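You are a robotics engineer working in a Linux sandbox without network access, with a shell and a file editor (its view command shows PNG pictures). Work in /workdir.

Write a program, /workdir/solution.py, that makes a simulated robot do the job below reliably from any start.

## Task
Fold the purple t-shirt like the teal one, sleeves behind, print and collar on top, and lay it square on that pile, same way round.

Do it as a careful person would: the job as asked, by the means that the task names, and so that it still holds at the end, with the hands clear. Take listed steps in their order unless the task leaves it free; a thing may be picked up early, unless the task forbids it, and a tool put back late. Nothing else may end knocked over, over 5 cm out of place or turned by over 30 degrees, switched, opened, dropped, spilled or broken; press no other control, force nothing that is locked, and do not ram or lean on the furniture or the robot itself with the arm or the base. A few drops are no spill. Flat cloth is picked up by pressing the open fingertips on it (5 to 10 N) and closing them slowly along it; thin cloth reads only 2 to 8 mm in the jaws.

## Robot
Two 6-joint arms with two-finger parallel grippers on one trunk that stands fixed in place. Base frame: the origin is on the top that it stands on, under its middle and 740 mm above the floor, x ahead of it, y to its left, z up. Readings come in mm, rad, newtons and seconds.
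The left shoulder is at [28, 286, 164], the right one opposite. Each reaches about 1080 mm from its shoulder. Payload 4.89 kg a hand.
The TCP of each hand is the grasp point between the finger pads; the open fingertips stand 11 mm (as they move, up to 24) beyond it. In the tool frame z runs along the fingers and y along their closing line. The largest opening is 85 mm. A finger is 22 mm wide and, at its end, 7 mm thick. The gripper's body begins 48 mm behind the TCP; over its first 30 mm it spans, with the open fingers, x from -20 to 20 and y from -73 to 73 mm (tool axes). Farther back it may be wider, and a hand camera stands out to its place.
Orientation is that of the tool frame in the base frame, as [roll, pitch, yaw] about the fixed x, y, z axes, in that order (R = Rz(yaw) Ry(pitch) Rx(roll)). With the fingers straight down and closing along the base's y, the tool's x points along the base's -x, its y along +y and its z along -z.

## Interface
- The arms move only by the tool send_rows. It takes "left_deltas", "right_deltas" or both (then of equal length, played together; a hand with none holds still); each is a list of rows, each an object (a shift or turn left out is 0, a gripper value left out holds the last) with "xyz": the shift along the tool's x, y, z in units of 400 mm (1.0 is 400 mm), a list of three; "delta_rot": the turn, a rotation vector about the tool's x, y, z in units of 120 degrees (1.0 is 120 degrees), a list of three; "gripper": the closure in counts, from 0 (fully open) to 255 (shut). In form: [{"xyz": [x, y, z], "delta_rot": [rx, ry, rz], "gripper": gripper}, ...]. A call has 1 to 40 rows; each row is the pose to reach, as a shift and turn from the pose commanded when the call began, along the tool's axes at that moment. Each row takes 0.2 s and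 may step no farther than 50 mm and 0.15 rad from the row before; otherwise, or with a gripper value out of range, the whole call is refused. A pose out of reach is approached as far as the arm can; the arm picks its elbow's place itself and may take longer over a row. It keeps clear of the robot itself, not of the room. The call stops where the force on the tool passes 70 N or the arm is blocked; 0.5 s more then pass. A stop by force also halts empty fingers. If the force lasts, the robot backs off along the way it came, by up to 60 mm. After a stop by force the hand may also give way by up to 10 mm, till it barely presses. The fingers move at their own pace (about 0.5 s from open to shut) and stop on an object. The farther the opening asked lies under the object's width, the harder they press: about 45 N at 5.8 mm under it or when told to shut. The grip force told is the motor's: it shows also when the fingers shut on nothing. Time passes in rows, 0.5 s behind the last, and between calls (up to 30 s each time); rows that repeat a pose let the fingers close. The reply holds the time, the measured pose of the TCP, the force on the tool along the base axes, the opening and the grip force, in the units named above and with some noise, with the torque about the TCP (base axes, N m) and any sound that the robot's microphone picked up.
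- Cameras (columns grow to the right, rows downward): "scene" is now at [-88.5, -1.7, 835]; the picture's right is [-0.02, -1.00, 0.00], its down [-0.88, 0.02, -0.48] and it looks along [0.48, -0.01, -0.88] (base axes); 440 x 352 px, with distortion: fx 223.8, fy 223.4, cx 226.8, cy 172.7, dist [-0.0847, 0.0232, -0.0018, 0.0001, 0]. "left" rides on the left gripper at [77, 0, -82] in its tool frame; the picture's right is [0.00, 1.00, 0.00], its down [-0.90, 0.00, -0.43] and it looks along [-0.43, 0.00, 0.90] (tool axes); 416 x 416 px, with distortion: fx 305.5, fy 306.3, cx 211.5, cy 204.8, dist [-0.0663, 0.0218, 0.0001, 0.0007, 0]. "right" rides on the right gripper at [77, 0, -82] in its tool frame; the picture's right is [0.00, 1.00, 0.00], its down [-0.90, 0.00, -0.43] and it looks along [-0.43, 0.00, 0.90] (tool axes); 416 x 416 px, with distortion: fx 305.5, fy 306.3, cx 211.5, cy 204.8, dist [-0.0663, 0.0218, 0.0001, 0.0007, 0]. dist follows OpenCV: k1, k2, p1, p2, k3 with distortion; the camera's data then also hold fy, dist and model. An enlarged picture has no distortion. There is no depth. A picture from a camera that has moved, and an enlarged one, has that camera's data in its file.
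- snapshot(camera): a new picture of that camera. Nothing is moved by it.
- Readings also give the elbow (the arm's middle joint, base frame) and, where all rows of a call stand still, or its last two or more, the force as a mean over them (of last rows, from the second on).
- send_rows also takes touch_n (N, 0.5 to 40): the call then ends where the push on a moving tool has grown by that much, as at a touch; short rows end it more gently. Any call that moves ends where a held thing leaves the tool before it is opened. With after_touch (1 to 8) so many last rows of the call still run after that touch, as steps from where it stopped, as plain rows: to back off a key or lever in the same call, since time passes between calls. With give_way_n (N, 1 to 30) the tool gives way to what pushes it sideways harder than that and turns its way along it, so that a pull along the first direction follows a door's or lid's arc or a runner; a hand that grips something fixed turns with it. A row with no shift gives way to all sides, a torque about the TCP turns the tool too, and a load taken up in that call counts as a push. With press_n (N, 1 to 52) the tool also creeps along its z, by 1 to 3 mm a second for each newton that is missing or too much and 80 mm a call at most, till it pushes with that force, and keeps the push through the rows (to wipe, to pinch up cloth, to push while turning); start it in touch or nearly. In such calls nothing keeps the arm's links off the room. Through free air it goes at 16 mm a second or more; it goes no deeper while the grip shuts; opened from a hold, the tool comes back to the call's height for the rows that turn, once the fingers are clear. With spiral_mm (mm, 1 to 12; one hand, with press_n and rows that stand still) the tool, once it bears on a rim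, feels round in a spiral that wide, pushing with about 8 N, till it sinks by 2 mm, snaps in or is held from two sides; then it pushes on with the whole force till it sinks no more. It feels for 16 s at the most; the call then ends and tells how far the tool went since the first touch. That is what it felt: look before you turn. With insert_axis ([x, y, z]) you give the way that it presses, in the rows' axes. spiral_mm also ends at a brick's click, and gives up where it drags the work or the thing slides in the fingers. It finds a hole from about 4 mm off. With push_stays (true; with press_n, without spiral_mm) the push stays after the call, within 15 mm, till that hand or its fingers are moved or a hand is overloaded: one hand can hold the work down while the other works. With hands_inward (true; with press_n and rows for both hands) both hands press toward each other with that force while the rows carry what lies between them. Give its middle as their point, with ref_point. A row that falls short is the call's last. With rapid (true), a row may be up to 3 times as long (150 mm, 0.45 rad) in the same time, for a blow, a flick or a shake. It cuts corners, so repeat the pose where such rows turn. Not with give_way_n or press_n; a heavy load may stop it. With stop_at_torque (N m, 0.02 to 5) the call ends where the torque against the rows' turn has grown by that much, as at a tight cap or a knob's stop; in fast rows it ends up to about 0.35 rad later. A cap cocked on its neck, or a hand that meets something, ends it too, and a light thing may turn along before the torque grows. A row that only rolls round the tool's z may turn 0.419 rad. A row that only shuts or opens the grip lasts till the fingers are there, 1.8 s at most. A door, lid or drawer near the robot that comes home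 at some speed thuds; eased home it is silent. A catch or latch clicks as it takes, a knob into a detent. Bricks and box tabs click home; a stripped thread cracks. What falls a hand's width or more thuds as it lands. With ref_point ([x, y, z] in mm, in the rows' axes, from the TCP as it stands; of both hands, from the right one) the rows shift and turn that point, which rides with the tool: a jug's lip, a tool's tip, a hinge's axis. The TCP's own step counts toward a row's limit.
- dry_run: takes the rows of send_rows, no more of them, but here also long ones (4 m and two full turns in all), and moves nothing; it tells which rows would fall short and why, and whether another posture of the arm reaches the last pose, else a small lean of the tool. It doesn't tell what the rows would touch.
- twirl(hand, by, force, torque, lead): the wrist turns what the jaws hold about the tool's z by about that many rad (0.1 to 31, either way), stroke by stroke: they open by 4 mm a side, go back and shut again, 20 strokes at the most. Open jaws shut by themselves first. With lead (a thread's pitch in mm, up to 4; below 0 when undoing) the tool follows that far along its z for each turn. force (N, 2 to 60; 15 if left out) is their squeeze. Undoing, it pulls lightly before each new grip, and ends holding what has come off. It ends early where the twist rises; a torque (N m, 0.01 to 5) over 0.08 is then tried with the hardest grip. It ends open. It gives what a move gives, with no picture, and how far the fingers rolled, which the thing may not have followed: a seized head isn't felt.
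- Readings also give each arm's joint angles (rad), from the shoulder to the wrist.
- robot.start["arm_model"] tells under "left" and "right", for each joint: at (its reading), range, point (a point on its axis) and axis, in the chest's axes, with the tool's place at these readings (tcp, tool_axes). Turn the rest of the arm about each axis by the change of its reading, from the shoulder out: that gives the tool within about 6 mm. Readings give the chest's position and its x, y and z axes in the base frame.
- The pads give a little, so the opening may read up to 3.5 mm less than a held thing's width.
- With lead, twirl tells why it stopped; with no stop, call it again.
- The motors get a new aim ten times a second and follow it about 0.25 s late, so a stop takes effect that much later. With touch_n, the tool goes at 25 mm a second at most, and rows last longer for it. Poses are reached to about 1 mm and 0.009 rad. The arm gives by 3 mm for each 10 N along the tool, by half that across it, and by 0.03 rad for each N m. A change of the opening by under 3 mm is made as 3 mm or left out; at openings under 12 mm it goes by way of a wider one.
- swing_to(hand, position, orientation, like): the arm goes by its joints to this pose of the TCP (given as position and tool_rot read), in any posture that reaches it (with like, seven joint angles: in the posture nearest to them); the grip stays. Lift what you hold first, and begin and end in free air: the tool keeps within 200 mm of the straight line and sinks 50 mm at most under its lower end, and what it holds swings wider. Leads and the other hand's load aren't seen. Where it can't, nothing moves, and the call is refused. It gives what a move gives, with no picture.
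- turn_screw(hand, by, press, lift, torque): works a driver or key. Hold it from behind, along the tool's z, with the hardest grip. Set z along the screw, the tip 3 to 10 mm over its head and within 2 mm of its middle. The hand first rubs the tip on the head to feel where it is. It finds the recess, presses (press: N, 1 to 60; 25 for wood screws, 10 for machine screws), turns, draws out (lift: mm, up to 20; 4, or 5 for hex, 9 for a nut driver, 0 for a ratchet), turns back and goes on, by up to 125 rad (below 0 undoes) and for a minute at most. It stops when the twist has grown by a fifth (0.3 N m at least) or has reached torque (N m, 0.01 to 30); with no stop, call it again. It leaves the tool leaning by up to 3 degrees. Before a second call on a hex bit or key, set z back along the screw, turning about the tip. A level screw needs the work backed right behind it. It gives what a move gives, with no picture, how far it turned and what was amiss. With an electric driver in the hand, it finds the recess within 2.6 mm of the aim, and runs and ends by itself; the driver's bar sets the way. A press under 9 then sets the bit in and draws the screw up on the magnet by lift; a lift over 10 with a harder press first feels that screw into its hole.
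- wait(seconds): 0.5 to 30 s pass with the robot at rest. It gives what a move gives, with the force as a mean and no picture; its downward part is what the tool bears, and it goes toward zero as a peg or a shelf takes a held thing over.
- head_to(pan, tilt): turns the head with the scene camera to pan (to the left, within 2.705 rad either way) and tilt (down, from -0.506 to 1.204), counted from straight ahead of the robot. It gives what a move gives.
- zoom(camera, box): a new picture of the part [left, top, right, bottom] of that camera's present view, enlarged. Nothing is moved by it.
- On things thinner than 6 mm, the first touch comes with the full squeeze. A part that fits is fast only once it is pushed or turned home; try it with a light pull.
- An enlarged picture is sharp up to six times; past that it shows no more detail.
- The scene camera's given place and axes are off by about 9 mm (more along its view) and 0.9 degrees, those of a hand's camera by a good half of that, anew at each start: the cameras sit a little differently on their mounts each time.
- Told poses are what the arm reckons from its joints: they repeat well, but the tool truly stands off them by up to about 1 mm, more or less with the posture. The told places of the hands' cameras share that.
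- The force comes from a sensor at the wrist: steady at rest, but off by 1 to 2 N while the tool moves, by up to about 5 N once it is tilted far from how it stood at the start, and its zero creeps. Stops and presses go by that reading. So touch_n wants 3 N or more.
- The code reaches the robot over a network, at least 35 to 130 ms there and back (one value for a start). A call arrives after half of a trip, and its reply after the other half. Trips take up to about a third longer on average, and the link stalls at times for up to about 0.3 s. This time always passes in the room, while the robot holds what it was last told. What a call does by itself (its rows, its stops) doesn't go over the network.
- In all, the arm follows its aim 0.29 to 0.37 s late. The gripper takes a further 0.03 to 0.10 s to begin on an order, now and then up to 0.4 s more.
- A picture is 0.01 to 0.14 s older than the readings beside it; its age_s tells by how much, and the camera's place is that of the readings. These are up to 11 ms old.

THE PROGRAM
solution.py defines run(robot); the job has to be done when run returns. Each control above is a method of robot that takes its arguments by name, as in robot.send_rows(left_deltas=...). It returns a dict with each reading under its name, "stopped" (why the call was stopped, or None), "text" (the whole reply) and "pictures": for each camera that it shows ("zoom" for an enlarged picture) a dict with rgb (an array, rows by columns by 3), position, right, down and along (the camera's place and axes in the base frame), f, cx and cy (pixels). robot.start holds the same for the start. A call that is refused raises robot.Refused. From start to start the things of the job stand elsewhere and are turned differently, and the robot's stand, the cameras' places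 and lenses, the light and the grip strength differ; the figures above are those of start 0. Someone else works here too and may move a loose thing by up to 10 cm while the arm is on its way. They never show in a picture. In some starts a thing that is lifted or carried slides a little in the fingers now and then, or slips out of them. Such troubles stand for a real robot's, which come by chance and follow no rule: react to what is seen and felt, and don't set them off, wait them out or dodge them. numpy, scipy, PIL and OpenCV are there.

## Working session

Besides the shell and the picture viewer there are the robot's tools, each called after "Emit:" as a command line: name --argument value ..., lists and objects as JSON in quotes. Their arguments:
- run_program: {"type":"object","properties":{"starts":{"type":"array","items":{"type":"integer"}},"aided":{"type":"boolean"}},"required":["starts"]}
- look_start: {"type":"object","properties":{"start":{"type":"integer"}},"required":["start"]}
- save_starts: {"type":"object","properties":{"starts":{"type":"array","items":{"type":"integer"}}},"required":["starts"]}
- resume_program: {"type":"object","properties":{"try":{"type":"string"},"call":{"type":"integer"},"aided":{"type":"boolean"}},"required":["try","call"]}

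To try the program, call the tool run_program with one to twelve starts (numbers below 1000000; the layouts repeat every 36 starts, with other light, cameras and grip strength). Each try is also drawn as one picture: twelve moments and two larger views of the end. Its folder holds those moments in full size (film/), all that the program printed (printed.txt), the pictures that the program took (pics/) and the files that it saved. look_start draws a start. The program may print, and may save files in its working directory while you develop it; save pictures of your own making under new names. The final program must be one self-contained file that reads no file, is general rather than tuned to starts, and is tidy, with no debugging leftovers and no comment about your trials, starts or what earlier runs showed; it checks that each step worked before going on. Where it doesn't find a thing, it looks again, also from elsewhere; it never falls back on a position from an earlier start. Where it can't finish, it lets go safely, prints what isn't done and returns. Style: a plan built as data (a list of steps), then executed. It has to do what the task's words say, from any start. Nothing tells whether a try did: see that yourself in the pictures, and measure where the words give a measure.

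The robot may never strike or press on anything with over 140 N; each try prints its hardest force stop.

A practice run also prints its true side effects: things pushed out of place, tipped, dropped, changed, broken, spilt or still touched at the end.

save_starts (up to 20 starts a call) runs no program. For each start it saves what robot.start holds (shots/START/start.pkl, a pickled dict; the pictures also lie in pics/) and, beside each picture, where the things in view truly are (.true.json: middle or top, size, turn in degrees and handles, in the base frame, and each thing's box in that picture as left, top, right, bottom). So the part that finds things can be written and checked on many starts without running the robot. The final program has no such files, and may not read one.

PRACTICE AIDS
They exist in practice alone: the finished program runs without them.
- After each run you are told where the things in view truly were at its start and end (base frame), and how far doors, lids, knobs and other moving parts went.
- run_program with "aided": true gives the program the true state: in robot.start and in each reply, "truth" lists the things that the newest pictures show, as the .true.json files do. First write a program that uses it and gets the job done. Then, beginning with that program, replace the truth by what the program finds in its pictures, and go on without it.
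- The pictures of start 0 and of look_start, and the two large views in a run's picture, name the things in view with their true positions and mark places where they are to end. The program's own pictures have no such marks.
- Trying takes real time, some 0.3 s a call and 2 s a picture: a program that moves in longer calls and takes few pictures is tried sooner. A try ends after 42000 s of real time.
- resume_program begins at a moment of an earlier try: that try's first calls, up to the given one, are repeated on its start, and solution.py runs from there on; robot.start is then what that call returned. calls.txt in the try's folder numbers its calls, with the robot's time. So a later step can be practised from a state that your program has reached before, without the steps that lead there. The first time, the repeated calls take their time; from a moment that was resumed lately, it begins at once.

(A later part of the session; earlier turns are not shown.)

```bash
cd /workdir; grep -v "dry:" runs/019_start0/log.txt | cut -c1-190 | sed 's/RESULT //; s/cams //; s/ \+/ /g'
```

```text
 send_rows 8 t 2.3 real 2 l[560, 170, 380] w85.2 r[560, -170, 380] w85.2
== layout 2 [ 88. -56.] -0.14
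turn_over try 1 l[0. 1.][0. 0.] r[-0. -1.][0. 0.] at l[396. 68.] tilts [0.0, 0.0, 0.0] lean 0.36
fold_left try 1 l[-1. 0.1][0. 0.] r[-1. 0.1][0. 0.] at l[121. 72.] tilts [nan, 0.19, 0.5] lean 0.00
fold_right try 1 r[ 1. -0.1][ 0.3 -0. ] l[-1. 0.1][0. 0.] at l[ 362. -297.] tilts [nan, 0.19, 0.5] lean 0.54
fold_hem try 27 l[0.1 0.9][-0.1 -0.4] r[-0.1 -1. ][0. 0.] at l[108. 17.] tilts [0.39, 0.46, 0.62] lean 0.00
stack gave up
== layout 7 [ 128. -136.] 0.0
turn_over try 11 l[0. 1.][-0. -0.1] r[-0. -1.][-0. -0.1] at l[408. 71.] tilts [0.13, 0.13, 0.13] lean 0.20
fold_left try 3 l[-1. 0.][-0.1 0. ] r[-1. 0.][0. 0.] at l[146. 3.] tilts [0.13, 0.22, 0.51] lean 0.00
fold_right gave up
fold_hem try 4 l[-0. 1.][ 0. -0.1] r[-0. -1.][-0. -0.1] at l[138. -67.] tilts [0.13, 0.21, 0.52] lean 0.00
stack try 1 l[-0. 1.][0. 0.] r[-0. -1.][0. 0.] at l[221. -70.] tilts [0.0, 0.6, 0.6] lean 0.00
== layout 12 [ 88. -56.] -0.14
turn_over try 1 l[0. 1.][0. 0.] r[-0. -1.][0. 0.] at l[392. 68.] tilts [0.0, 0.0, 0.0] lean 0.36
fold_left try 1 l[-1. 0.1][0. 0.] r[-1. 0.1][0. 0.] at l[123. 84.] tilts [nan, 0.19, 0.5] lean 0.00
fold_right try 1 r[ 1. -0.1][ 0.3 -0. ] l[-1. 0.1][0. 0.] at l[ 362. -297.] tilts [nan, 0.19, 0.5] lean 0.54
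fold_hem try 27 l[0.1 0.9][-0.1 -0.4] r[-0.1 -1. ][0. 0.] at l[108. 17.] tilts [0.39, 0.47, 0.62] lean 0.00
stack try 1 l[0.1 1. ][0. 0.] r[-0.1 -1. ][0. 0.] at l[217. -8.] tilts [0.0, 0.9, 0.6] lean 0.00
== layout 13 [ 88. -56.] -0.21
turn_over try 5 l[0. 1.][-0. -0.1] r[-0. -1.][0. 0.] at l[410. 71.] tilts [0.13, 0.13, 0.13] lean 0.38
fold_left try 1 l[-1. 0.2][0. 0.] r[-1. 0.2][0. 0.] at l[131. 73.] tilts [nan, 0.19, 0.5] lean 0.00
fold_right try 4 r[ 0.9 -0.2][ 0.3 -0.1] l[-1. 0.2][-0.1 0. ] at l[ 348. -316.] tilts [0.13, 0.22, 0.51] lean 0.54
fold_hem try 1 l[0.2 1. ][0. 0.] r[-0.2 -1. ][0. 0.] at l[112. 6.] tilts [0.0, 0.06, 0.5] lean 0.00
stack gave up
== layout 15 [ 88. -56.] -0.14
turn_over try 1 l[0. 1.][0. 0.] r[-0. -1.][0. 0.] at l[338. 68.] tilts [0.0, 0.0, 0.0] lean 0.36
fold_left try 1 l[-1. 0.1][0. 0.] r[-1. 0.1][0. 0.] at l[123. 84.] tilts [nan, 0.19, 0.5] lean 0.00
fold_right try 1 r[ 1. -0.1][ 0.3 -0. ] l[-1. 0.1][0. 0.] at l[ 362. -297.] tilts [nan, 0.19, 0.5] lean 0.54
fold_hem try 27 l[0.1 0.9][-0.1 -0.4] r[-0.1 -1. ][0. 0.] at l[108. 17.] tilts [0.39, 0.62, 0.62] lean 0.03
stack try 10 l[0.1 1. ][0. 0.1] r[-0.1 -1. ][0. 0.1] at l[163. -3.] tilts [0.13, 1.2, 0.61] lean 0.00
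== layout 29 [ 88. -56.] -0.14
turn_over try 1 l[0. 1.][0. 0.] r[-0. -1.][0. 0.] at l[353. 68.] tilts [0.0, 0.0, 0.0] lean 0.36
fold_left try 1 l[-1. 0.1][0. 0.] r[-1. 0.1][0. 0.] at l[123. 84.] tilts [nan, 0.19, 0.5] lean 0.00
fold_right try 1 r[ 1. -0.1][ 0.3 -0. ] l[-1. 0.1][0. 0.] at l[ 362. -297.] tilts [nan, 0.19, 0.5] lean 0.54
fold_hem try 27 l[0.1 0.9][-0.1 -0.4] r[-0.1 -1. ][0. 0.] at l[108. 17.] tilts [0.39, 0.59, 0.62] lean 0.03
stack try 1 l[0.1 1. ][0. 0.] r[-0.1 -1. ][0. 0.] at l[179. -2.] tilts [0.0, 1.2, 0.6] lean 0.00
== layout 32 [ 80. -56.] -0.21
turn_over try 5 l[0. 1.][-0. -0.1] r[-0. -1.][0. 0.] at l[298. 71.] tilts [0.13, 0.13, 0.13] lean 0.41
fold_left try 1 l[-1. 0.2][0. 0.] r[-1. 0.2][0. 0.] at l[124. 81.] tilts [nan, 0.19, 0.5] lean 0.00
fold_right try 11 r[ 0.9 -0.2][ 0.3 -0.1] l[-0.9 0.2][-0.3 0.1] at l[ 340. -316.] tilts [0.26, 0.32, 0.55] lean 0.55
fold_hem try 51 l[0.2 0.8][-0.1 -0.5] r[-0.2 -1. ][0. 0.] at l[106. 18.] tilts [0.52, 0.83, 0.71] lean 0.06
stack gave up
== layout 6 [ 88. -56.] -0.28
turn_over try 31 l[0. 0.9][-0. -0.4] r[-0. -1.][0. 0.] at l[432. 77.] tilts [0.39, 0.39, 0.39] lean 0.41
fold_left try 1 l[-1. 0.3][0. 0.] r[-1. 0.3][0. 0.] at l[137. 62.] tilts [nan, 0.19, 0.5] lean 0.00
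fold_right try 29 r[ 1. -0.3][ 0.1 -0. ] l[-0.9 0.3][-0.4 0.1] at l[ 335. -335.] tilts [0.39, 0.43, 0.62] lean 0.49
fold_hem try 1 l[0.3 1. ][0. 0.] r[-0.3 -1. ][0. 0.] at l[116. 5.] tilts [0.0, 0.0, 0.5] lean 0.00
stack try 1 l[0.3 1. ][0. 0.] r[-0.3 -1. ][0. 0.] at l[273. -40.] tilts [0.0, 0.9, 0.6] lean 0.00
== layout 30 [ 88. -48.] -0.28
turn_over try 31 l[0. 0.9][-0. -0.4] r[-0. -1.][0. 0.] at l[453. 77.] tilts [0.39, 0.39, 0.39] lean 0.39
fold_left try 1 l[-1. 0.3][0. 0.] r[-1. 0.3][0. 0.] at l[142. 85.] tilts [nan, 0.19, 0.5] lean 0.00
fold_right try 12 r[ 1. -0.3][ 0.1 -0. ] l[-0.9 0.3][-0.2 0.1] at l[ 332. -326.] tilts [0.26, 0.32, 0.55] lean 0.46
fold_hem try 1 l[0.3 1. ][0. 0.] r[-0.3 -1. ][0. 0.] at l[116. 13.] tilts [0.0, 0.0, 0.5] lean 0.00
stack try 1 l[0.3 1. ][0. 0.] r[-0.3 -1. ][0. 0.] at l[294. -38.] tilts [0.0, 0.9, 0.6] lean 0.00
== layout 35 [ 88. -56.] -0.28
turn_over try 31 l[0. 0.9][-0. -0.4] r[-0. -1.][0. 0.] at l[458. 77.] tilts [0.39, 0.39, 0.39] lean 0.41
fold_left try 1 l[-1. 0.3][0. 0.] r[-1. 0.3][0. 0.] at l[142. 77.] tilts [nan, 0.19, 0.5] lean 0.00
fold_right try 29 r[ 1. -0.3][ 0.1 -0. ] l[-0.9 0.3][-0.4 0.1] at l[ 335. -335.] tilts [0.39, 0.43, 0.62] lean 0.49
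fold_hem try 1 l[0.3 1. ][0. 0.] r[-0.3 -1. ][0. 0.] at l[116. 5.] tilts [0.0, 0.0, 0.5] lean 0.00
stack try 1 l[0.3 1. ][0. 0.] r[-0.3 -1. ][0. 0.] at l[298. -48.] tilts [0.0, 0.9, 0.6] lean 0.00
== layout 3 [ 88. -48.] -0.28
turn_over try 25 l[0. 0.9][-0. -0.4] r[-0. -1.][0. 0.] at l[434. 77.] tilts [0.39, 0.39, 0.39] lean 0.39
fold_left try 1 l[-1. 0.3][0. 0.] r[-1. 0.3][0. 0.] at l[142. 85.] tilts [nan, 0.19, 0.5] lean 0.00
fold_right try 12 r[ 1. -0.3][ 0.1 -0. ] l[-0.9 0.3][-0.2 0.1] at l[ 332. -326.] tilts [0.26, 0.32, 0.55] lean 0.46
fold_hem try 1 l[0.3 1. ][0. 0.] r[-0.3 -1. ][0. 0.] at l[116. 13.] tilts [0.0, 0.0, 0.5] lean 0.00
stack try 3 l[0.3 1. ][0. 0.] r[-0.3 -1. ][0. 0.1] at l[275. -33.] tilts [0.0, 0.9, 0.6] lean 0.00
== layout 28 [ 88. -48.] -0.14
turn_over try 1 l[0. 1.][0. 0.] r[-0. -1.][0. 0.] at l[432. 68.] tilts [0.0, 0.0, 0.0] lean 0.35
fold_left try 1 l[-1. 0.1][0. 0.] r[-1. 0.1][0. 0.] at l[123. 92.] tilts [nan, 0.19, 0.5] lean 0.00
fold_right try 1 r[ 1. -0.1][ 0.1 -0. ] l[-1. 0.1][0. 0.] at l[ 362. -289.] tilts [nan, 0.19, 0.5] lean 0.44
fold_hem try 5 l[0.1 1. ][-0. -0.1] r[-0.1 -1. ][0. 0.] at l[108. 19.] tilts [0.13, 0.13, 0.52] lean 0.00
stack try 58 l[0.1 1. ][0. 0.3] r[-0.1 -1. ][0. 0.3] at l[256. -11.] tilts [0.26, 1.21, 0.65] lean 0.00
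== layout 26 [ 96. -32.] 0.0
turn_over try 1 l[0. 1.][0. 0.] r[-0. -1.][0. 0.] at l[442. 106.] tilts [0.0, 0.0, 0.0] lean 0.22
fold_left try 1 l[-1. 0.][0. 0.] r[-1. 0.][0. 0.] at l[111. 111.] tilts [0.0, 0.19, 0.5] lean 0.01
fold_right try 2 r[ 1. -0.][0. 0.] l[-1. 0.][0. 0.] at l[ 401. -232.] tilts [0.0, 0.19, 0.5] lean 0.25
fold_hem try 1 l[-0. 1.][0. 0.] r[-0. -1.][0. 0.] at l[106. 34.] tilts [0.0, 0.0, 0.5] lean 0.00
stack try 1 l[-0. 1.][0. 0.] r[-0. -1.][0. 0.] at l[255. 34.] tilts [0.0, 0.9, 0.6] lean 0.00
== layout 33 [ 88. -48.] -0.14
turn_over try 1 l[0. 1.][0. 0.] r[-0. -1.][0. 0.] at l[438. 68.] tilts [0.0, 0.0, 0.0] lean 0.35
fold_left try 1 l[-1. 0.1][0. 0.] r[-1. 0.1][0. 0.] at l[123. 92.] tilts [nan, 0.19, 0.5] lean 0.00
fold_right try 1 r[ 1. -0.1][ 0.1 -0. ] l[-1. 0.1][0. 0.] at l[ 362. -289.] tilts [nan, 0.19, 0.5] lean 0.44
fold_hem try 5 l[0.1 1. ][-0. -0.1] r[-0.1 -1. ][0. 0.] at l[108. 19.] tilts [0.13, 0.13, 0.52] lean 0.00
stack try 8 l[0.1 1. ][0. 0.] r[-0.1 -1. ][0. 0.3] at l[263. -6.] tilts [0.0, 0.6, 0.6] lean 0.00
== layout 16 [ 96. -32.] 0.0
turn_over try 1 l[0. 1.][0. 0.] r[-0. -1.][0. 0.] at l[456. 106.] tilts [0.0, 0.0, 0.0] lean 0.22
fold_left try 1 l[-1. 0.][0. 0.] r[-1. 0.][0. 0.] at l[111. 111.] tilts [0.0, 0.19, 0.5] lean 0.01
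fold_right try 2 r[ 1. -0.][0. 0.] l[-1. 0.][0. 0.] at l[ 401. -232.] tilts [0.0, 0.19, 0.5] lean 0.25
fold_hem try 1 l[-0. 1.][0. 0.] r[-0. -1.][0. 0.] at l[106. 34.] tilts [0.0, 0.0, 0.5] lean 0.00
stack gave up
== layout 9 [120. -56.] -0.07
turn_over try 1 l[0. 1.][0. 0.] r[-0. -1.][0. 0.] at l[460. 68.] tilts [0.0, 0.0, 0.0] lean 0.22
fold_left try 1 l[-1. 0.1][0. 0.] r[-1. 0.1][0. 0.] at l[145. 86.] tilts [0.0, 0.19, 0.5] lean 0.00
fold_right try 1 r[-1. 0.1][-0.1 0. ] l[-1. 0.1][0. 0.] at l[ 410. -277.] tilts [0.0, 0.19, 0.5] lean 0.10
fold_hem try 1 l[0.1 1. ][0. 0.] r[-0.1 -1. ][0. 0.] at l[135. 9.] tilts [nan, 0.19, 0.5] lean 0.00
stack try 1 l[0.1 1. ][0. 0.] r[-0.1 -1. ][0. 0.] at l[330. -5.] tilts [nan, 0.9, 0.6] lean 0.00
== layout 11 [128. -64.] 0.0
turn_over try 1 l[0. 1.][0. 0.] r[-0. -1.][0. 0.] at l[460. 74.] tilts [0.0, 0.0, 0.0] lean 0.14
fold_left try 1 l[-1. 0.][0. 0.] r[-1. 0.][0. 0.] at l[143. 79.] tilts [0.0, 0.19, 0.5] lean 0.00
fold_right try 1 r[-1. 0.][-0.1 0. ] l[-1. 0.][0. 0.] at l[ 433. -264.] tilts [0.0, 0.19, 0.5] lean 0.00
fold_hem try 1 l[-0. 1.][0. 0.] r[-0. -1.][0. 0.] at l[138. 2.] tilts [0.0, 0.19, 0.5] lean 0.00
stack try 1 l[-0. 1.][0. 0.] r[-0. -1.][0. 0.] at l[331. 2.] tilts [0.0, 0.9, 0.6] lean 0.00
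== layout 21 [592. 80.] 2.93
turn_over try 1 l[-0. 1.][0. 0.] r[-0. -1.][0. 0.] at l[300. 208.] tilts [0.0, nan, nan] lean 0.68
fold_left try 1 l[-1. 0.2][0. 0.] r[-1. 0.2][0. 0.] at l[335. 339.] tilts [0.0, 0.19, 0.5] lean 0.00
fold_right try 3 r[-1. 0.2][0. 0.] l[-1. 0.2][-0.1 0. ] at l[551. -57.] tilts [0.13, 0.23, 0.52] lean 0.00
fold_hem try 7 l[0.2 1. ][0. 0.] r[-0.2 -1. ][0. 0.] at l[596. 147.] tilts [0.0, 0.09, 0.2] lean 0.00
stack try 1 l[0.2 1. ][0. 0.] r[-0.2 -1. ][0. 0.] at l[393. 190.] tilts [0.0, 0.0, 0.28] lean 0.00
== layout 18 [592. 88.] 3.0
turn_over try 1 l[-0. 1.][0. 0.] r[-0. -1.][0. 0.] at l[300. 208.] tilts [0.0, 0.0, 0.0] lean 0.71
fold_left try 1 l[-1. 0.1][0. 0.] r[-1. 0.1][0. 0.] at l[318. 329.] tilts [nan, 0.19, 0.5] lean 0.00
fold_right try 1 r[-1. 0.1][0. 0.] l[-1. 0.1][0. 0.] at l[557. -52.] tilts [nan, 0.19, 0.5] lean 0.00
fold_hem try 25 l[0.1 1. ][-0. -0.1] r[-0.1 -1. ][0. 0.] at l[592. 158.] tilts [0.13, 0.16, 0.13] lean 0.00
stack try 1 l[0.1 1. ][0. 0.] r[-0.1 -1. ][0. 0.] at l[386. 184.] tilts [0.0, nan, 0.33] lean 0.00
== layout 0 [104. -56.] -0.14
turn_over try 5 l[0. 1.][-0. -0.1] r[-0. -1.][0. 0.] at l[460. 71.] tilts [0.13, 0.13, 0.13] lean 0.32
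fold_left try 1 l[-1. 0.1][0. 0.] r[-1. 0.1][0. 0.] at l[139. 84.] tilts [nan, 0.19, 0.5] lean 0.00
fold_right try 1 r[-1. 0.1][-0.3 0. ] l[-1. 0.1][0. 0.] at l[ 378. -297.] tilts [nan, 0.19, 0.5] lean 0.06
fold_hem try 1 l[0.1 1. ][0. 0.] r[-0.1 -1. ][0. 0.] at l[123. 8.] tilts [0.0, 0.19, 0.5] lean 0.00
stack try 1 l[0.1 1. ][0. 0.] r[-0.1 -1. ][0. 0.] at l[322. -20.] tilts [0.0, 0.9, 0.6] lean 0.00
```

```bash
cd /workdir && wc -l src/p/*.py && cat src/p/0_base.py src/p/3_rig.py
```

```text
  259 src/p/0_base.py
  133 src/p/1_find.py
  103 src/p/2_shape.py
  177 src/p/3_rig.py
  133 src/p/4_moves.py
  418 src/p/5_steps.py
   47 src/p/6_plan.py
 1270 total
"""Fold the purple t-shirt like the teal one and lay it on that pile.

The shirt is spread in the air by its two sleeves, laid out, turned onto its face by the hem,
folded (both sides, then the hem) and turned over onto the pile. Lengths are in mm and angles
in rad, in the base frame.
"""
import itertools
from collections import namedtuple
from contextlib import suppress

import cv2
import numpy as np
from scipy import ndimage
from scipy.optimize import least_squares
from scipy.spatial.transform import Rotation

HANDS = ("left", "right")
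SIDE = {"left": 1, "right": -1}
OTHER = {"left": "right", "right": "left"}
UP = np.array([0.0, 0.0, 1.0])
QUARTER = np.pi / 2

# The robot.
ARM_BASE = {hand: np.array([60.0, 420.0 * SIDE[hand], 0.0]) for hand in HANDS}
POST_RADIUS = 55        # the camera post stands at the origin
NEAREST = 80.0          # the least x at which the hands work in front of it
SHOULDER_HEIGHT = 164
UPPER_ARM = 425
FOREARM = 392
WRIST_ASIDE = 134       # from the arm's plane to the wrist
WRIST_LINK = 100        # from the forearm's end to the wrist, in that plane
WRIST_BACK = 242        # from the TCP back to the wrist
WRIST_ROOM = 240        # the arm cannot bring its wrist nearer to its base than this
ELBOW_ROOM = 545        # an elbow stays within this y, for there may be a wall beside the table
FINGERTIPS = 24         # beyond the TCP
HAND_CAMERA = (77, 0, -82)
FULL_OPENING = 85
HEAD_TILT = 0.97

# The garments.
BODY_WIDTH = 312
BODY_LENGTH = 436
CUFF_TO_HEM = 335       # along the body
PACKET_WIDTH = 188      # the folded shirt
PACKET_LENGTH = 230
CLOTH_TOP = 5           # height of a shirt lying flat
PILE_WIDTH = 178        # as the scene camera sees its top
PILE_LENGTH = 219
PILE_TOP = 42


class Trouble(Exception):
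    """A step did not work."""


class OutOfReach(Trouble):
    """The arms cannot do it that way; nothing was moved."""


# ---------------------------------------------------------------- geometry

def vec(x, y, z=0.0):
    return np.array([x, y, z], float)


def at(point, z):
    """The point, moved to height z."""
    return vec(point[0], point[1], z)


def toward(angle):
    return vec(np.cos(angle), np.sin(angle))


def bearing(vector):
    return float(np.arctan2(vector[1], vector[0]))


def length(vector):
    return float(np.linalg.norm(vector))


def unit(vector):
    return vector / length(vector)


def wrap(angle):
    return (angle + np.pi) % (2 * np.pi) - np.pi


def aim(heading, dip=QUARTER):
    """The tool pointing along heading and dip below level, its camera on the underside.

    The fingers close level and across the heading; a dip of a quarter turn is straight down.
    """
    fingers_down = Rotation.from_matrix(np.diag([-1.0, 1.0, -1.0]))
    return Rotation.from_euler("yz", [dip - QUARTER, heading]) * fingers_down


def wrist_offset(hand, position, rotation):
    """From the arm's base to its wrist, seen from above."""
    return at(position - WRIST_BACK * rotation.apply(UP) - ARM_BASE[hand], 0)


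def arm_way(hand, position, rotation):
    """The level way along the upright plane that the arm bends in."""
    offset = wrist_offset(hand, position, rotation)
    return toward(bearing(offset) + SIDE[hand] * np.arcsin(min(WRIST_ASIDE / length(offset), 1)))


def wrist_roll(hand, position, rotation):
    """The angle of the arm's last joint, which cannot pass half a turn."""
    link = np.cross(rotation.apply(UP), np.cross(UP, arm_way(hand, position, rotation)))
    return bearing(-rotation.inv().apply(link))


def elbow(hand, position, rotation):
    """Where the elbow stands, seen from above."""
    fingers, offset = rotation.apply(UP), wrist_offset(hand, position, rotation)
    ahead = arm_way(hand, position, rotation)
    pitch = np.arctan2(fingers @ ahead, -fingers[2])
    out = offset @ ahead - WRIST_LINK * np.cos(pitch)
    up = position[2] - WRIST_BACK * fingers[2] - WRIST_LINK * np.sin(pitch) - SHOULDER_HEIGHT
    reach = np.hypot(out, up)
    bend = np.arccos(np.clip((UPPER_ARM ** 2 + reach ** 2 - FOREARM ** 2) / (2 * UPPER_ARM * reach), -1, 1))
    return ARM_BASE[hand] + UPPER_ARM * np.cos(np.arctan2(up, out) + bend) * ahead


def leaned(hand, position, rotation):
    """The rotation, leaned as far as the wrist and the elbow need."""
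    for _ in range(60):
        way = wrist_offset(hand, position, rotation)
        if length(way) >= WRIST_ROOM:
            if abs(elbow(hand, position, rotation)[1]) <= ELBOW_ROOM:
                break
            way = unit(way) + vec(1.5, 0)
        rotation = Rotation.from_rotvec(0.015 * unit(np.cross(UP, way))) * rotation
    return rotation


class Frame:
    """Axes on the table: u runs across the shirt (to its left), v along it."""

    def __init__(self, origin, angle):
        self.origin, self.angle = at(origin, 0), angle
        self.v, self.u = toward(angle), toward(angle + QUARTER)

    def point(self, u, v, z=0.0):
        return self.origin + u * self.u + v * self.v + z * UP

    def local(self, points):
        """The u and the v of the points."""
        offset = np.asarray(points) - self.origin
        return offset @ self.u, offset @ self.v


# ---------------------------------------------------------------- pictures

class View:
    """A picture with its camera, the mount's error (a turn and a shift) taken out."""

    def __init__(self, picture, error=np.zeros(6)):
        self.picture = picture
        self.origin = np.array(picture["position"]) + error[3:]
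        axes = [picture["right"], picture["down"], picture["along"]]
        self.axes = Rotation.from_rotvec(error[:3]).apply(axes)

    def pixel(self, points):
        local = (np.asarray(points) - self.origin) @ self.axes.T
        flat = local[..., :2] / np.maximum(local[..., 2:], 1)
        picture = self.picture
        if "dist" in picture:
            r2 = np.minimum((flat ** 2).sum(-1, keepdims=True), 2)
            flat = flat * (1 + picture["dist"][0] * r2 + picture["dist"][1] * r2 ** 2)
        focal = picture["f"], picture.get("fy", picture["f"])
        return flat * focal + (picture["cx"], picture["cy"])

    def scale(self, point):
        """Pixels to the millimetre at that point."""
        return self.picture["f"] / ((point - self.origin) @ self.axes[2])

    def sample(self, image, points):
        """The image's values where a grid of points appears in it; zero outside."""
        pixels = self.pixel(points).astype(np.float32)
        return cv2.remap(image.astype(np.float32), pixels[..., 0], pixels[..., 1], cv2.INTER_LINEAR)

    def tints(self):
        """Red and blue against green, which shadows hardly change, and the brightness (logs)."""
        logs = np.log(cv2.GaussianBlur(self.picture["rgb"].astype(np.float32), (0, 0), 0.8) + 6)
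        return logs[..., 0] - logs[..., 1], logs[..., 2] - logs[..., 1], logs[..., 1]

    def colour(self, name):
        """Where the picture shows this colour. Wood, floor and greys have no magenta in them."""
        red, blue, _ = self.tints()
        magenta = 1.15 * red + blue
        if name == "purple":
            return (magenta > 0.3) & (blue > -0.06)
        if name == "teal":
            return (magenta < -0.29) & (blue > -0.16)
        return (magenta < -0.16) & (blue < -0.33)


def largest(mask):
    """The mask's largest piece, with its holes filled."""
    labels, count = ndimage.label(mask)
    if count == 0:
        return mask
    return ndimage.binary_fill_holes(labels == 1 + np.argmax(np.bincount(labels.ravel())[1:]))


def disc(radius):
    size = 2 * int(round(radius)) + 1
    return cv2.getStructuringElement(cv2.MORPH_ELLIPSE, (size, size))


def morph(mask, operation, radius):
    return cv2.morphologyEx(mask.astype(np.uint8), operation, disc(radius)) > 0


def box_corners(low, high):
    return np.array([vec(x, y, z) for x in (low[0], high[0]) for y in (low[1], high[1])
                     for z in (low[2], high[2])])


def find_fingertips(picture, position, rotation):
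    """The pixel at which the TCP of a shut gripper really appears, and how well it matched."""
    view = View(picture)
    red, blue, _ = view.tints()

    def outline(*parts):
        mask = np.zeros(red.shape, np.uint8)
        for low, high in parts:
            corners = view.pixel(position + rotation.apply(box_corners(low, high)))
            cv2.fillConvexPoly(mask, cv2.convexHull(corners.round().astype(np.int32)), 1)
        return mask > 0

    body = outline(((-6, -10, -70), (6, 10, -45)))
    grey = np.hypot(red - np.median(red[body]), blue - np.median(blue[body])) < 0.14
    fingers = outline(((-11, -7, -14), (11, 7, 24)), ((-11, -13, -30), (11, 13, 6)))
    around = outline(((-17, -21, -4), (17, 21, 34))) & ~fingers
    weights = fingers / fingers.sum() - around / around.sum()
    rows, columns = ndimage.find_objects((fingers | around).astype(int))[0]
    scores = cv2.matchTemplate(grey.astype(np.float32), weights[rows, columns].astype(np.float32),
                               cv2.TM_CCORR)
    _, match, _, corner = cv2.minMaxLoc(scores)
    return view.pixel(position) + corner - (columns.start, rows.start), match


def mount_error(sightings):
    """The scene camera's error, from (picture, point, pixel) sightings of known points."""
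    spread = np.array([0.012] * 3 + [7.0] * 3)

    def misfit(scaled):
        misses = [(View(picture, scaled * spread).pixel(point) - pixel) * 600 / picture["f"]
                  for picture, point, pixel in sightings]
        return np.concatenate(misses + [scaled])

    return least_squares(misfit, np.zeros(6), loss="soft_l1", f_scale=2).x * spread


# ---------------------------------------------------------------- the robot

PARKED = {hand: (vec(560, 170 * SIDE[hand], 380), aim(-1.0 * SIDE[hand])) for hand in HANDS}
ASIDE = {hand: (vec(480, 495 * SIDE[hand], 300), aim(0)) for hand in HANDS}
HANDS_APART = 100
ROW_TURN = 0.145
EMPTY = 0.8  # the jaws read less than this with no cloth in them


class Rig:
    """Moves the hands through waypoints, each a dict of hand: (position, rotation or None)."""

    def __init__(self, robot):
        self.robot, self.reply = robot, robot.start
        self.pose = {hand: self.measured(hand) for hand in HANDS}
        self.wish = {hand: self.pose[hand][1] for hand in HANDS}
        self.holding = set()
        self.parking = dict(PARKED)
        self.head = None
        self.error = np.zeros(6)

    def measured(self, hand):
        return (np.array(self.reply[hand + "_position"], float),
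                Rotation.from_euler("xyz", self.reply[hand + "_tool_rot"]))

    def position(self, hand):
        return self.pose[hand][0]

    def width(self, hand):
        return self.reply[hand + "_width"]

    def rows(self, waypoints, step, apart=HANDS_APART):
        """The waypoints cut into rows, and the rotations last asked for."""
        hands = [hand for hand in HANDS if any(hand in waypoint for waypoint in waypoints)]
        rows, wish = [{hand: self.pose[hand] for hand in hands}], dict(self.wish)
        for waypoint in waypoints:
            start, goal = rows[-1], dict(rows[-1])
            for hand, (position, rotation) in waypoint.items():
                wish[hand] = wish[hand] if rotation is None else rotation
                goal[hand] = position, leaned(hand, position, wish[hand])
            count = 1
            while True:
                part = [start] + [{hand: between(hand, start[hand], goal[hand], (k + 1) / count)
                                   for hand in hands} for k in range(count)]
                excess = max(max(length(b[hand][0] - a[hand][0]) / step,
                                 (a[hand][1].inv() * b[hand][1]).magnitude() / ROW_TURN)
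                             for a, b in zip(part, part[1:]) for hand in hands)
                if excess <= 1:
                    break
                if count > 200:
                    raise OutOfReach("the way leads over an arm's base")
                count = max(count + 1, int(count * excess))
            rows += part[1:]
        gaps = [hand_gap({**self.pose, **row}) for row in rows]
        if min(gaps) < min(apart, gaps[0] - 5):
            raise OutOfReach("the hands would meet")
        return rows[1:], wish

    def deltas(self, rows, openings=()):
        """The rows as the robot takes them; openings are for the first rows, None for no change."""
        calls = {}
        for hand in rows[0]:
            position, rotation = self.pose[hand]
            deltas = [{"xyz": (rotation.inv().apply(row[hand][0] - position) / 400).tolist(),
                       "delta_rot": ((rotation.inv() * row[hand][1]).as_rotvec() / np.radians(120)).tolist()}
                      for row in rows]
            for delta, opening in zip(deltas, openings):
                if opening is not None:
                    delta["gripper"] = int(round(255 * (1 - opening / FULL_OPENING)))
            calls[hand + "_deltas"] = deltas
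        return calls

    def send(self, rows, openings=(), must_arrive=True, **options):
        """Plays the rows and checks that the hands still hold what they held, and arrived."""
        for first in range(0, len(rows), 40):
            part = rows[first:first + 40]
            self.reply = self.robot.send_rows(**self.deltas(part, openings[first:]), **options)
            misses = []
            for hand, (position, rotation) in part[-1].items():
                reached = self.measured(hand)
                misses.append(length(reached[0] - position))
                turned = (reached[1].inv() * rotation).magnitude() > 0.03
                lost = options or self.reply["stopped"] or misses[-1] > 3 or turned
                self.pose[hand] = reached if lost else (position, rotation)
            slipped = {hand for hand in self.holding if self.width(hand) < EMPTY}
            self.holding -= slipped
            if slipped:
                raise Trouble(f"the cloth slipped out of the {' and the '.join(slipped)} hand")
            if must_arrive and (self.reply["stopped"] or max(misses) > 12):
                raise Trouble(f"a move fell short ({self.reply['stopped'] or 'out of reach'})")

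    def move(self, *waypoints, step=48, opening=None, rest=0):
        rows, wish = self.rows(waypoints, step)
        try:
            self.send(rows + rows[-1:] * rest, [opening])
        except Trouble:
            wish = {hand: self.pose[hand][1] for hand in HANDS}
            raise
        finally:
            self.wish = wish

    def touch_down(self, waypoint):
        """Lowers the hands to the waypoint, or gently onto what they meet."""
        rows, self.wish = self.rows([waypoint], step=20)
        self.send(rows, must_arrive=False, touch_n=8)
        if any(self.position(hand)[2] > position[2] + 28 for hand, (position, _) in waypoint.items()):
            raise Trouble("something is in the fingers' way")

    def reaches(self, *waypoints):
        try:
            rows, _ = self.rows(waypoints, step=48, apart=HANDS_APART + 6)
        except OutOfReach:
            return False
        calls = -(-len(rows) // 40)
        return all("short" not in self.robot.dry_run(**self.deltas(rows[k::calls]))["text"]
                   for k in range(calls))

    def shut(self, hands, openings, **options):
        """Shuts the fingers by way of these openings and checks that there is cloth in them."""
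        self.send([{hand: self.pose[hand] for hand in hands}] * len(openings), openings, False, **options)
        self.holding |= {hand for hand in hands if self.width(hand) >= EMPTY}
        if not self.holding.issuperset(hands):
            raise Trouble("the fingers shut on nothing")

    def pinch(self, hands, opening):
        """Picks up flat cloth: presses the open fingertips on it and closes them slowly."""
        self.shut(hands, [None, None] + list(np.linspace(opening, 0, 5)[1:]), press_n=7)

    def release(self, hands, opening, shift=20 * UP):
        """Opens the fingers, shifts them off the cloth and lifts them clear."""
        self.holding -= set(hands)
        rows, _ = self.rows([{hand: (self.position(hand) + way, None) for hand in hands}
                             for way in (0, shift, shift + 70 * UP)], step=45, apart=0)
        self.send(rows, [opening], must_arrive=False)

    def park(self):
        """Takes both hands out of the scene camera's view of the table, one by one if need be."""
        for hands in (HANDS, HANDS[:1], HANDS[1:], HANDS[:1]):
            away = {hand: self.position(hand) for hand in hands
                    if length(self.position(hand) - self.parking[hand][0]) > 10}
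            if away:
                with suppress(Trouble):
                    self.move({hand: (at(place, max(place[2], 160)), None) for hand, place in away.items()},
                              {hand: self.parking[hand] for hand in away})

    def zoom(self, points):
        """An enlarged picture of the scene camera that shows these points."""
        pixels = View(self.head).pixel(points)
        size = self.head["rgb"].shape[1::-1]
        box = np.concatenate([np.clip(pixels.min(0), 0, size), np.clip(pixels.max(0) + 1, 0, size)])
        return self.robot.zoom(camera="scene", box=[int(side) for side in box])["pictures"]["zoom"]

    def look(self, low, high):
        """The scene camera's view of the box between these corners."""
        return View(self.zoom(box_corners(low, high)), self.error)

    def hand_view(self, hand):
        return View(self.robot.snapshot(camera=hand)["pictures"][hand])


def hand_gap(poses):
    """How near the two hands' axes come, from the fingertips to the wrists."""
    left, right = (poses[hand][0] + np.linspace(FINGERTIPS, -WRIST_BACK, 8)[:, None] * poses[hand][1].apply(UP)
                   for hand in HANDS)
    return np.linalg.norm(left[:, None] - right, axis=-1).min()


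def between(hand, start, goal, share):
    """The pose that lies this share of the way from start to goal, the way round that the wrist can turn."""
    position = start[0] + share * (goal[0] - start[0])
    turn = (start[1].inv() * goal[1]).as_rotvec()
    roll = wrist_roll(hand, *goal) - wrist_roll(hand, *start)
    if abs(turn[2] + roll) > np.pi and length(turn) > 0.1:
        turn -= 2 * np.pi * unit(turn)
    return position, leaned(hand, position, start[1] * Rotation.from_rotvec(share * turn))
```

```bash
cd /workdir && cat src/p/4_moves.py
```

```text
# ---------------------------------------------------------------- ways of handling cloth

LEVEL = Rotation.identity()


def grip_options(hand, point, closing):
    """(awkwardness, rotation) for each way to pinch at point with the fingers closing along closing."""
    options = []
    outward = unit(at(point - ARM_BASE[hand], 0))
    for heading in (closing + QUARTER, closing - QUARTER):
        for tilt in (0, 0.13, -0.13, 0.26, -0.26, 0.39, -0.39, 0.52, -0.52):
            rotation = aim(heading, QUARTER + tilt)
            if length(wrist_offset(hand, point - FINGERTIPS * rotation.apply(UP), rotation)) > WRIST_ROOM - 8:
                options.append((4 * abs(tilt) - 0.8 * toward(heading) @ outward, rotation))
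    return options


def tipped(way, tilt, turn=0.0):
    """A turn about the vertical, then a tilt that puts the wrist ahead of the fingers along way."""
    return Rotation.from_rotvec(tilt * unit(np.cross(UP, way))) * Rotation.from_euler("z", turn)


class Hold:
    """Cloth in the fingers. Its paths list ({hand: place of the fingertips}, rotation since the pinch)."""

    def __init__(self, rig, rotations):
        self.rig, self.rotations = rig, rotations
        self.hands = list(rotations)

    def waypoints(self, path):
        return [self.waypoint(places, change) for places, change in path]

    def waypoint(self, places, change):
        """The TCPs' poses. Hands that are close together lean alike, to keep apart."""

        def lean(hand):
            rotation = change * self.rotations[hand]
            return leaned(hand, places[hand] - FINGERTIPS * rotation.apply(UP), rotation) * rotation.inv()

        if len(places) > 1 and length(places["left"] - places["right"]) < 200:
            change = max(map(lean, places), key=Rotation.magnitude) * change
        poses = {}
        for hand, place in places.items():
            rotation = change * self.rotations[hand]
            fingers = (lean(hand) * rotation).apply(UP)
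            poses[hand] = place - FINGERTIPS * fingers + 11 * length(fingers[:2]) * UP, rotation
        return poses

    def follow(self, path, **options):
        self.rig.move(*self.waypoints(path), **options)

    def slip_off(self, path, opening):
        """Opens a little at the path's end and draws the fingers off, so that the cloth's edge falls flat."""
        self.rig.release(self.hands, opening, way_off(path))


def way_off(path):
    """The shift that takes the fingers off the cloth at the path's end."""
    return 55 * at(path[-1][1].apply(UP), 0) + 14 * UP


def pick_up(rig, grips, opening, paths):
    """Pinches at grips, {hand: (point, closing direction)}, in a way that can follow one of the paths.

    The paths come in the order of preference; the hold is returned with the index of its path.
    """
    points = {hand: point for hand, (point, _) in grips.items()}
    approach = [({hand: point + rise * UP for hand, point in points.items()}, LEVEL) for rise in (90, 42, 0)]
    choices = itertools.product(range(len(paths)), *(grip_options(hand, *grip) for hand, grip in grips.items()))
    for index, *options in sorted(choices, key=lambda choice: 0.8 * choice[0] + sum(o[0] for o in choice[1:]))[:300]:
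        hold = Hold(rig, {hand: option[1] for hand, option in zip(grips, options)})
        path = approach + paths[index]
        leaving = {hand: place + way_off(path) + 70 * UP for hand, place in path[-1][0].items()}, path[-1][1]
        if rig.reaches(*hold.waypoints(path + [leaving])):
            hold.follow(approach[:-1], opening=opening)
            rig.touch_down(*hold.waypoints(approach[-1:]))
            rig.pinch(hold.hands, opening)
            return hold, index
    raise OutOfReach("the hands cannot get at the cloth")


def fold_path(starts, ends, tilt, rise=0.7):
    """Carries each hand over in an arc that is a little flatter than the cloth would allow."""
    way = sum(ends.values()) - sum(starts.values())
    path = []
    for share in np.linspace(0, 1, 9)[1:]:
        path.append(({hand: start + (ends[hand] - start) * (1 - np.cos(np.pi * share)) / 2
                      + UP * rise * np.sin(np.pi * share) * length(ends[hand] - start) / 2
                      for hand, start in starts.items()}, tipped(way, tilt * share)))
    return path


def trailing_curve(hanging, drag):
    """(distance still to go, height) for laying down hanging cloth so that it trails.

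    Along a parabola the cloth settles with no slack; the drag on top of that pulls it smooth.
    """
    return [(hanging * share ** 2 + drag * share, hanging * share)
            for share in (1.06, 0.98, 0.88, 0.75, 0.6, 0.45, 0.3, 0.15, 0)]


def off_pile(pile, points):
    """How far the points lie outside the pile, seen from above."""
    u, v = pile.frame.local(points)
    u, v = np.abs(u) - pile.width / 2, np.abs(v) - pile.length / 2
    return np.hypot(np.maximum(u, 0), np.maximum(v, 0)) + np.minimum(np.maximum(u, v), 0)


def choose_site(edge, pile):
    """Where the shirt can lie flat, face down: a frame from the middle of its hem to its collar.

    On a shallow table the collar end hangs over the far edge.
    """
    half = [(0, 0), (75, 0), (152, 0), (152, 70), (152, 140), (152, 210), (152, 270), (190, 240),
            (215, 280), (232, 305), (190, 365), (132, 395), (52, 430)]
    shape = np.array(half + [(-u, v) for u, v in half[1:]] + [(0, 100), (0, 200), (0, 300)], float)
    cuffs = np.abs(shape[:, 0]) == 215
    natural = 0.0 if pile.frame.v[0] < 0 else np.pi
    origins = grid(np.arange(NEAREST, edge - 50, 8), np.arange(-240.0, 241, 8)).reshape(-1, 1, 3)
    best = None
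    for angle in natural + np.radians(np.arange(-24, 25, 4)):
        points = origins + shape[:, :1] * toward(angle + QUARTER) + shape[:, 1:] * toward(angle)
        crowding = [(points[..., 0] - edge + 15, 1), (points[:, cuffs, 0] - edge + 50, 15),
                    (55 - off_pile(pile, points), 3), (15 - off_pile(pile, points), 10),
                    (np.abs(points[..., 1]) - 400, 2), (NEAREST - 45 - points[..., 0], 10),
                    (POST_RADIUS + 45 - np.linalg.norm(points, axis=-1), 30)]
        crowding += [(215 - np.linalg.norm(points - base, axis=-1), 10) for base in ARM_BASE.values()]
        cost = sum(weight * np.maximum(depth, 0).sum(1) for depth, weight in crowding)
        cost += 200 * abs(angle - natural) + 0.1 * np.linalg.norm(points.mean(1) - vec(390, 0), axis=-1)
        if best is None or cost.min() < best[0]:
            best = cost.min(), Frame(origins[cost.argmin(), 0], angle)
    return best[1]
```

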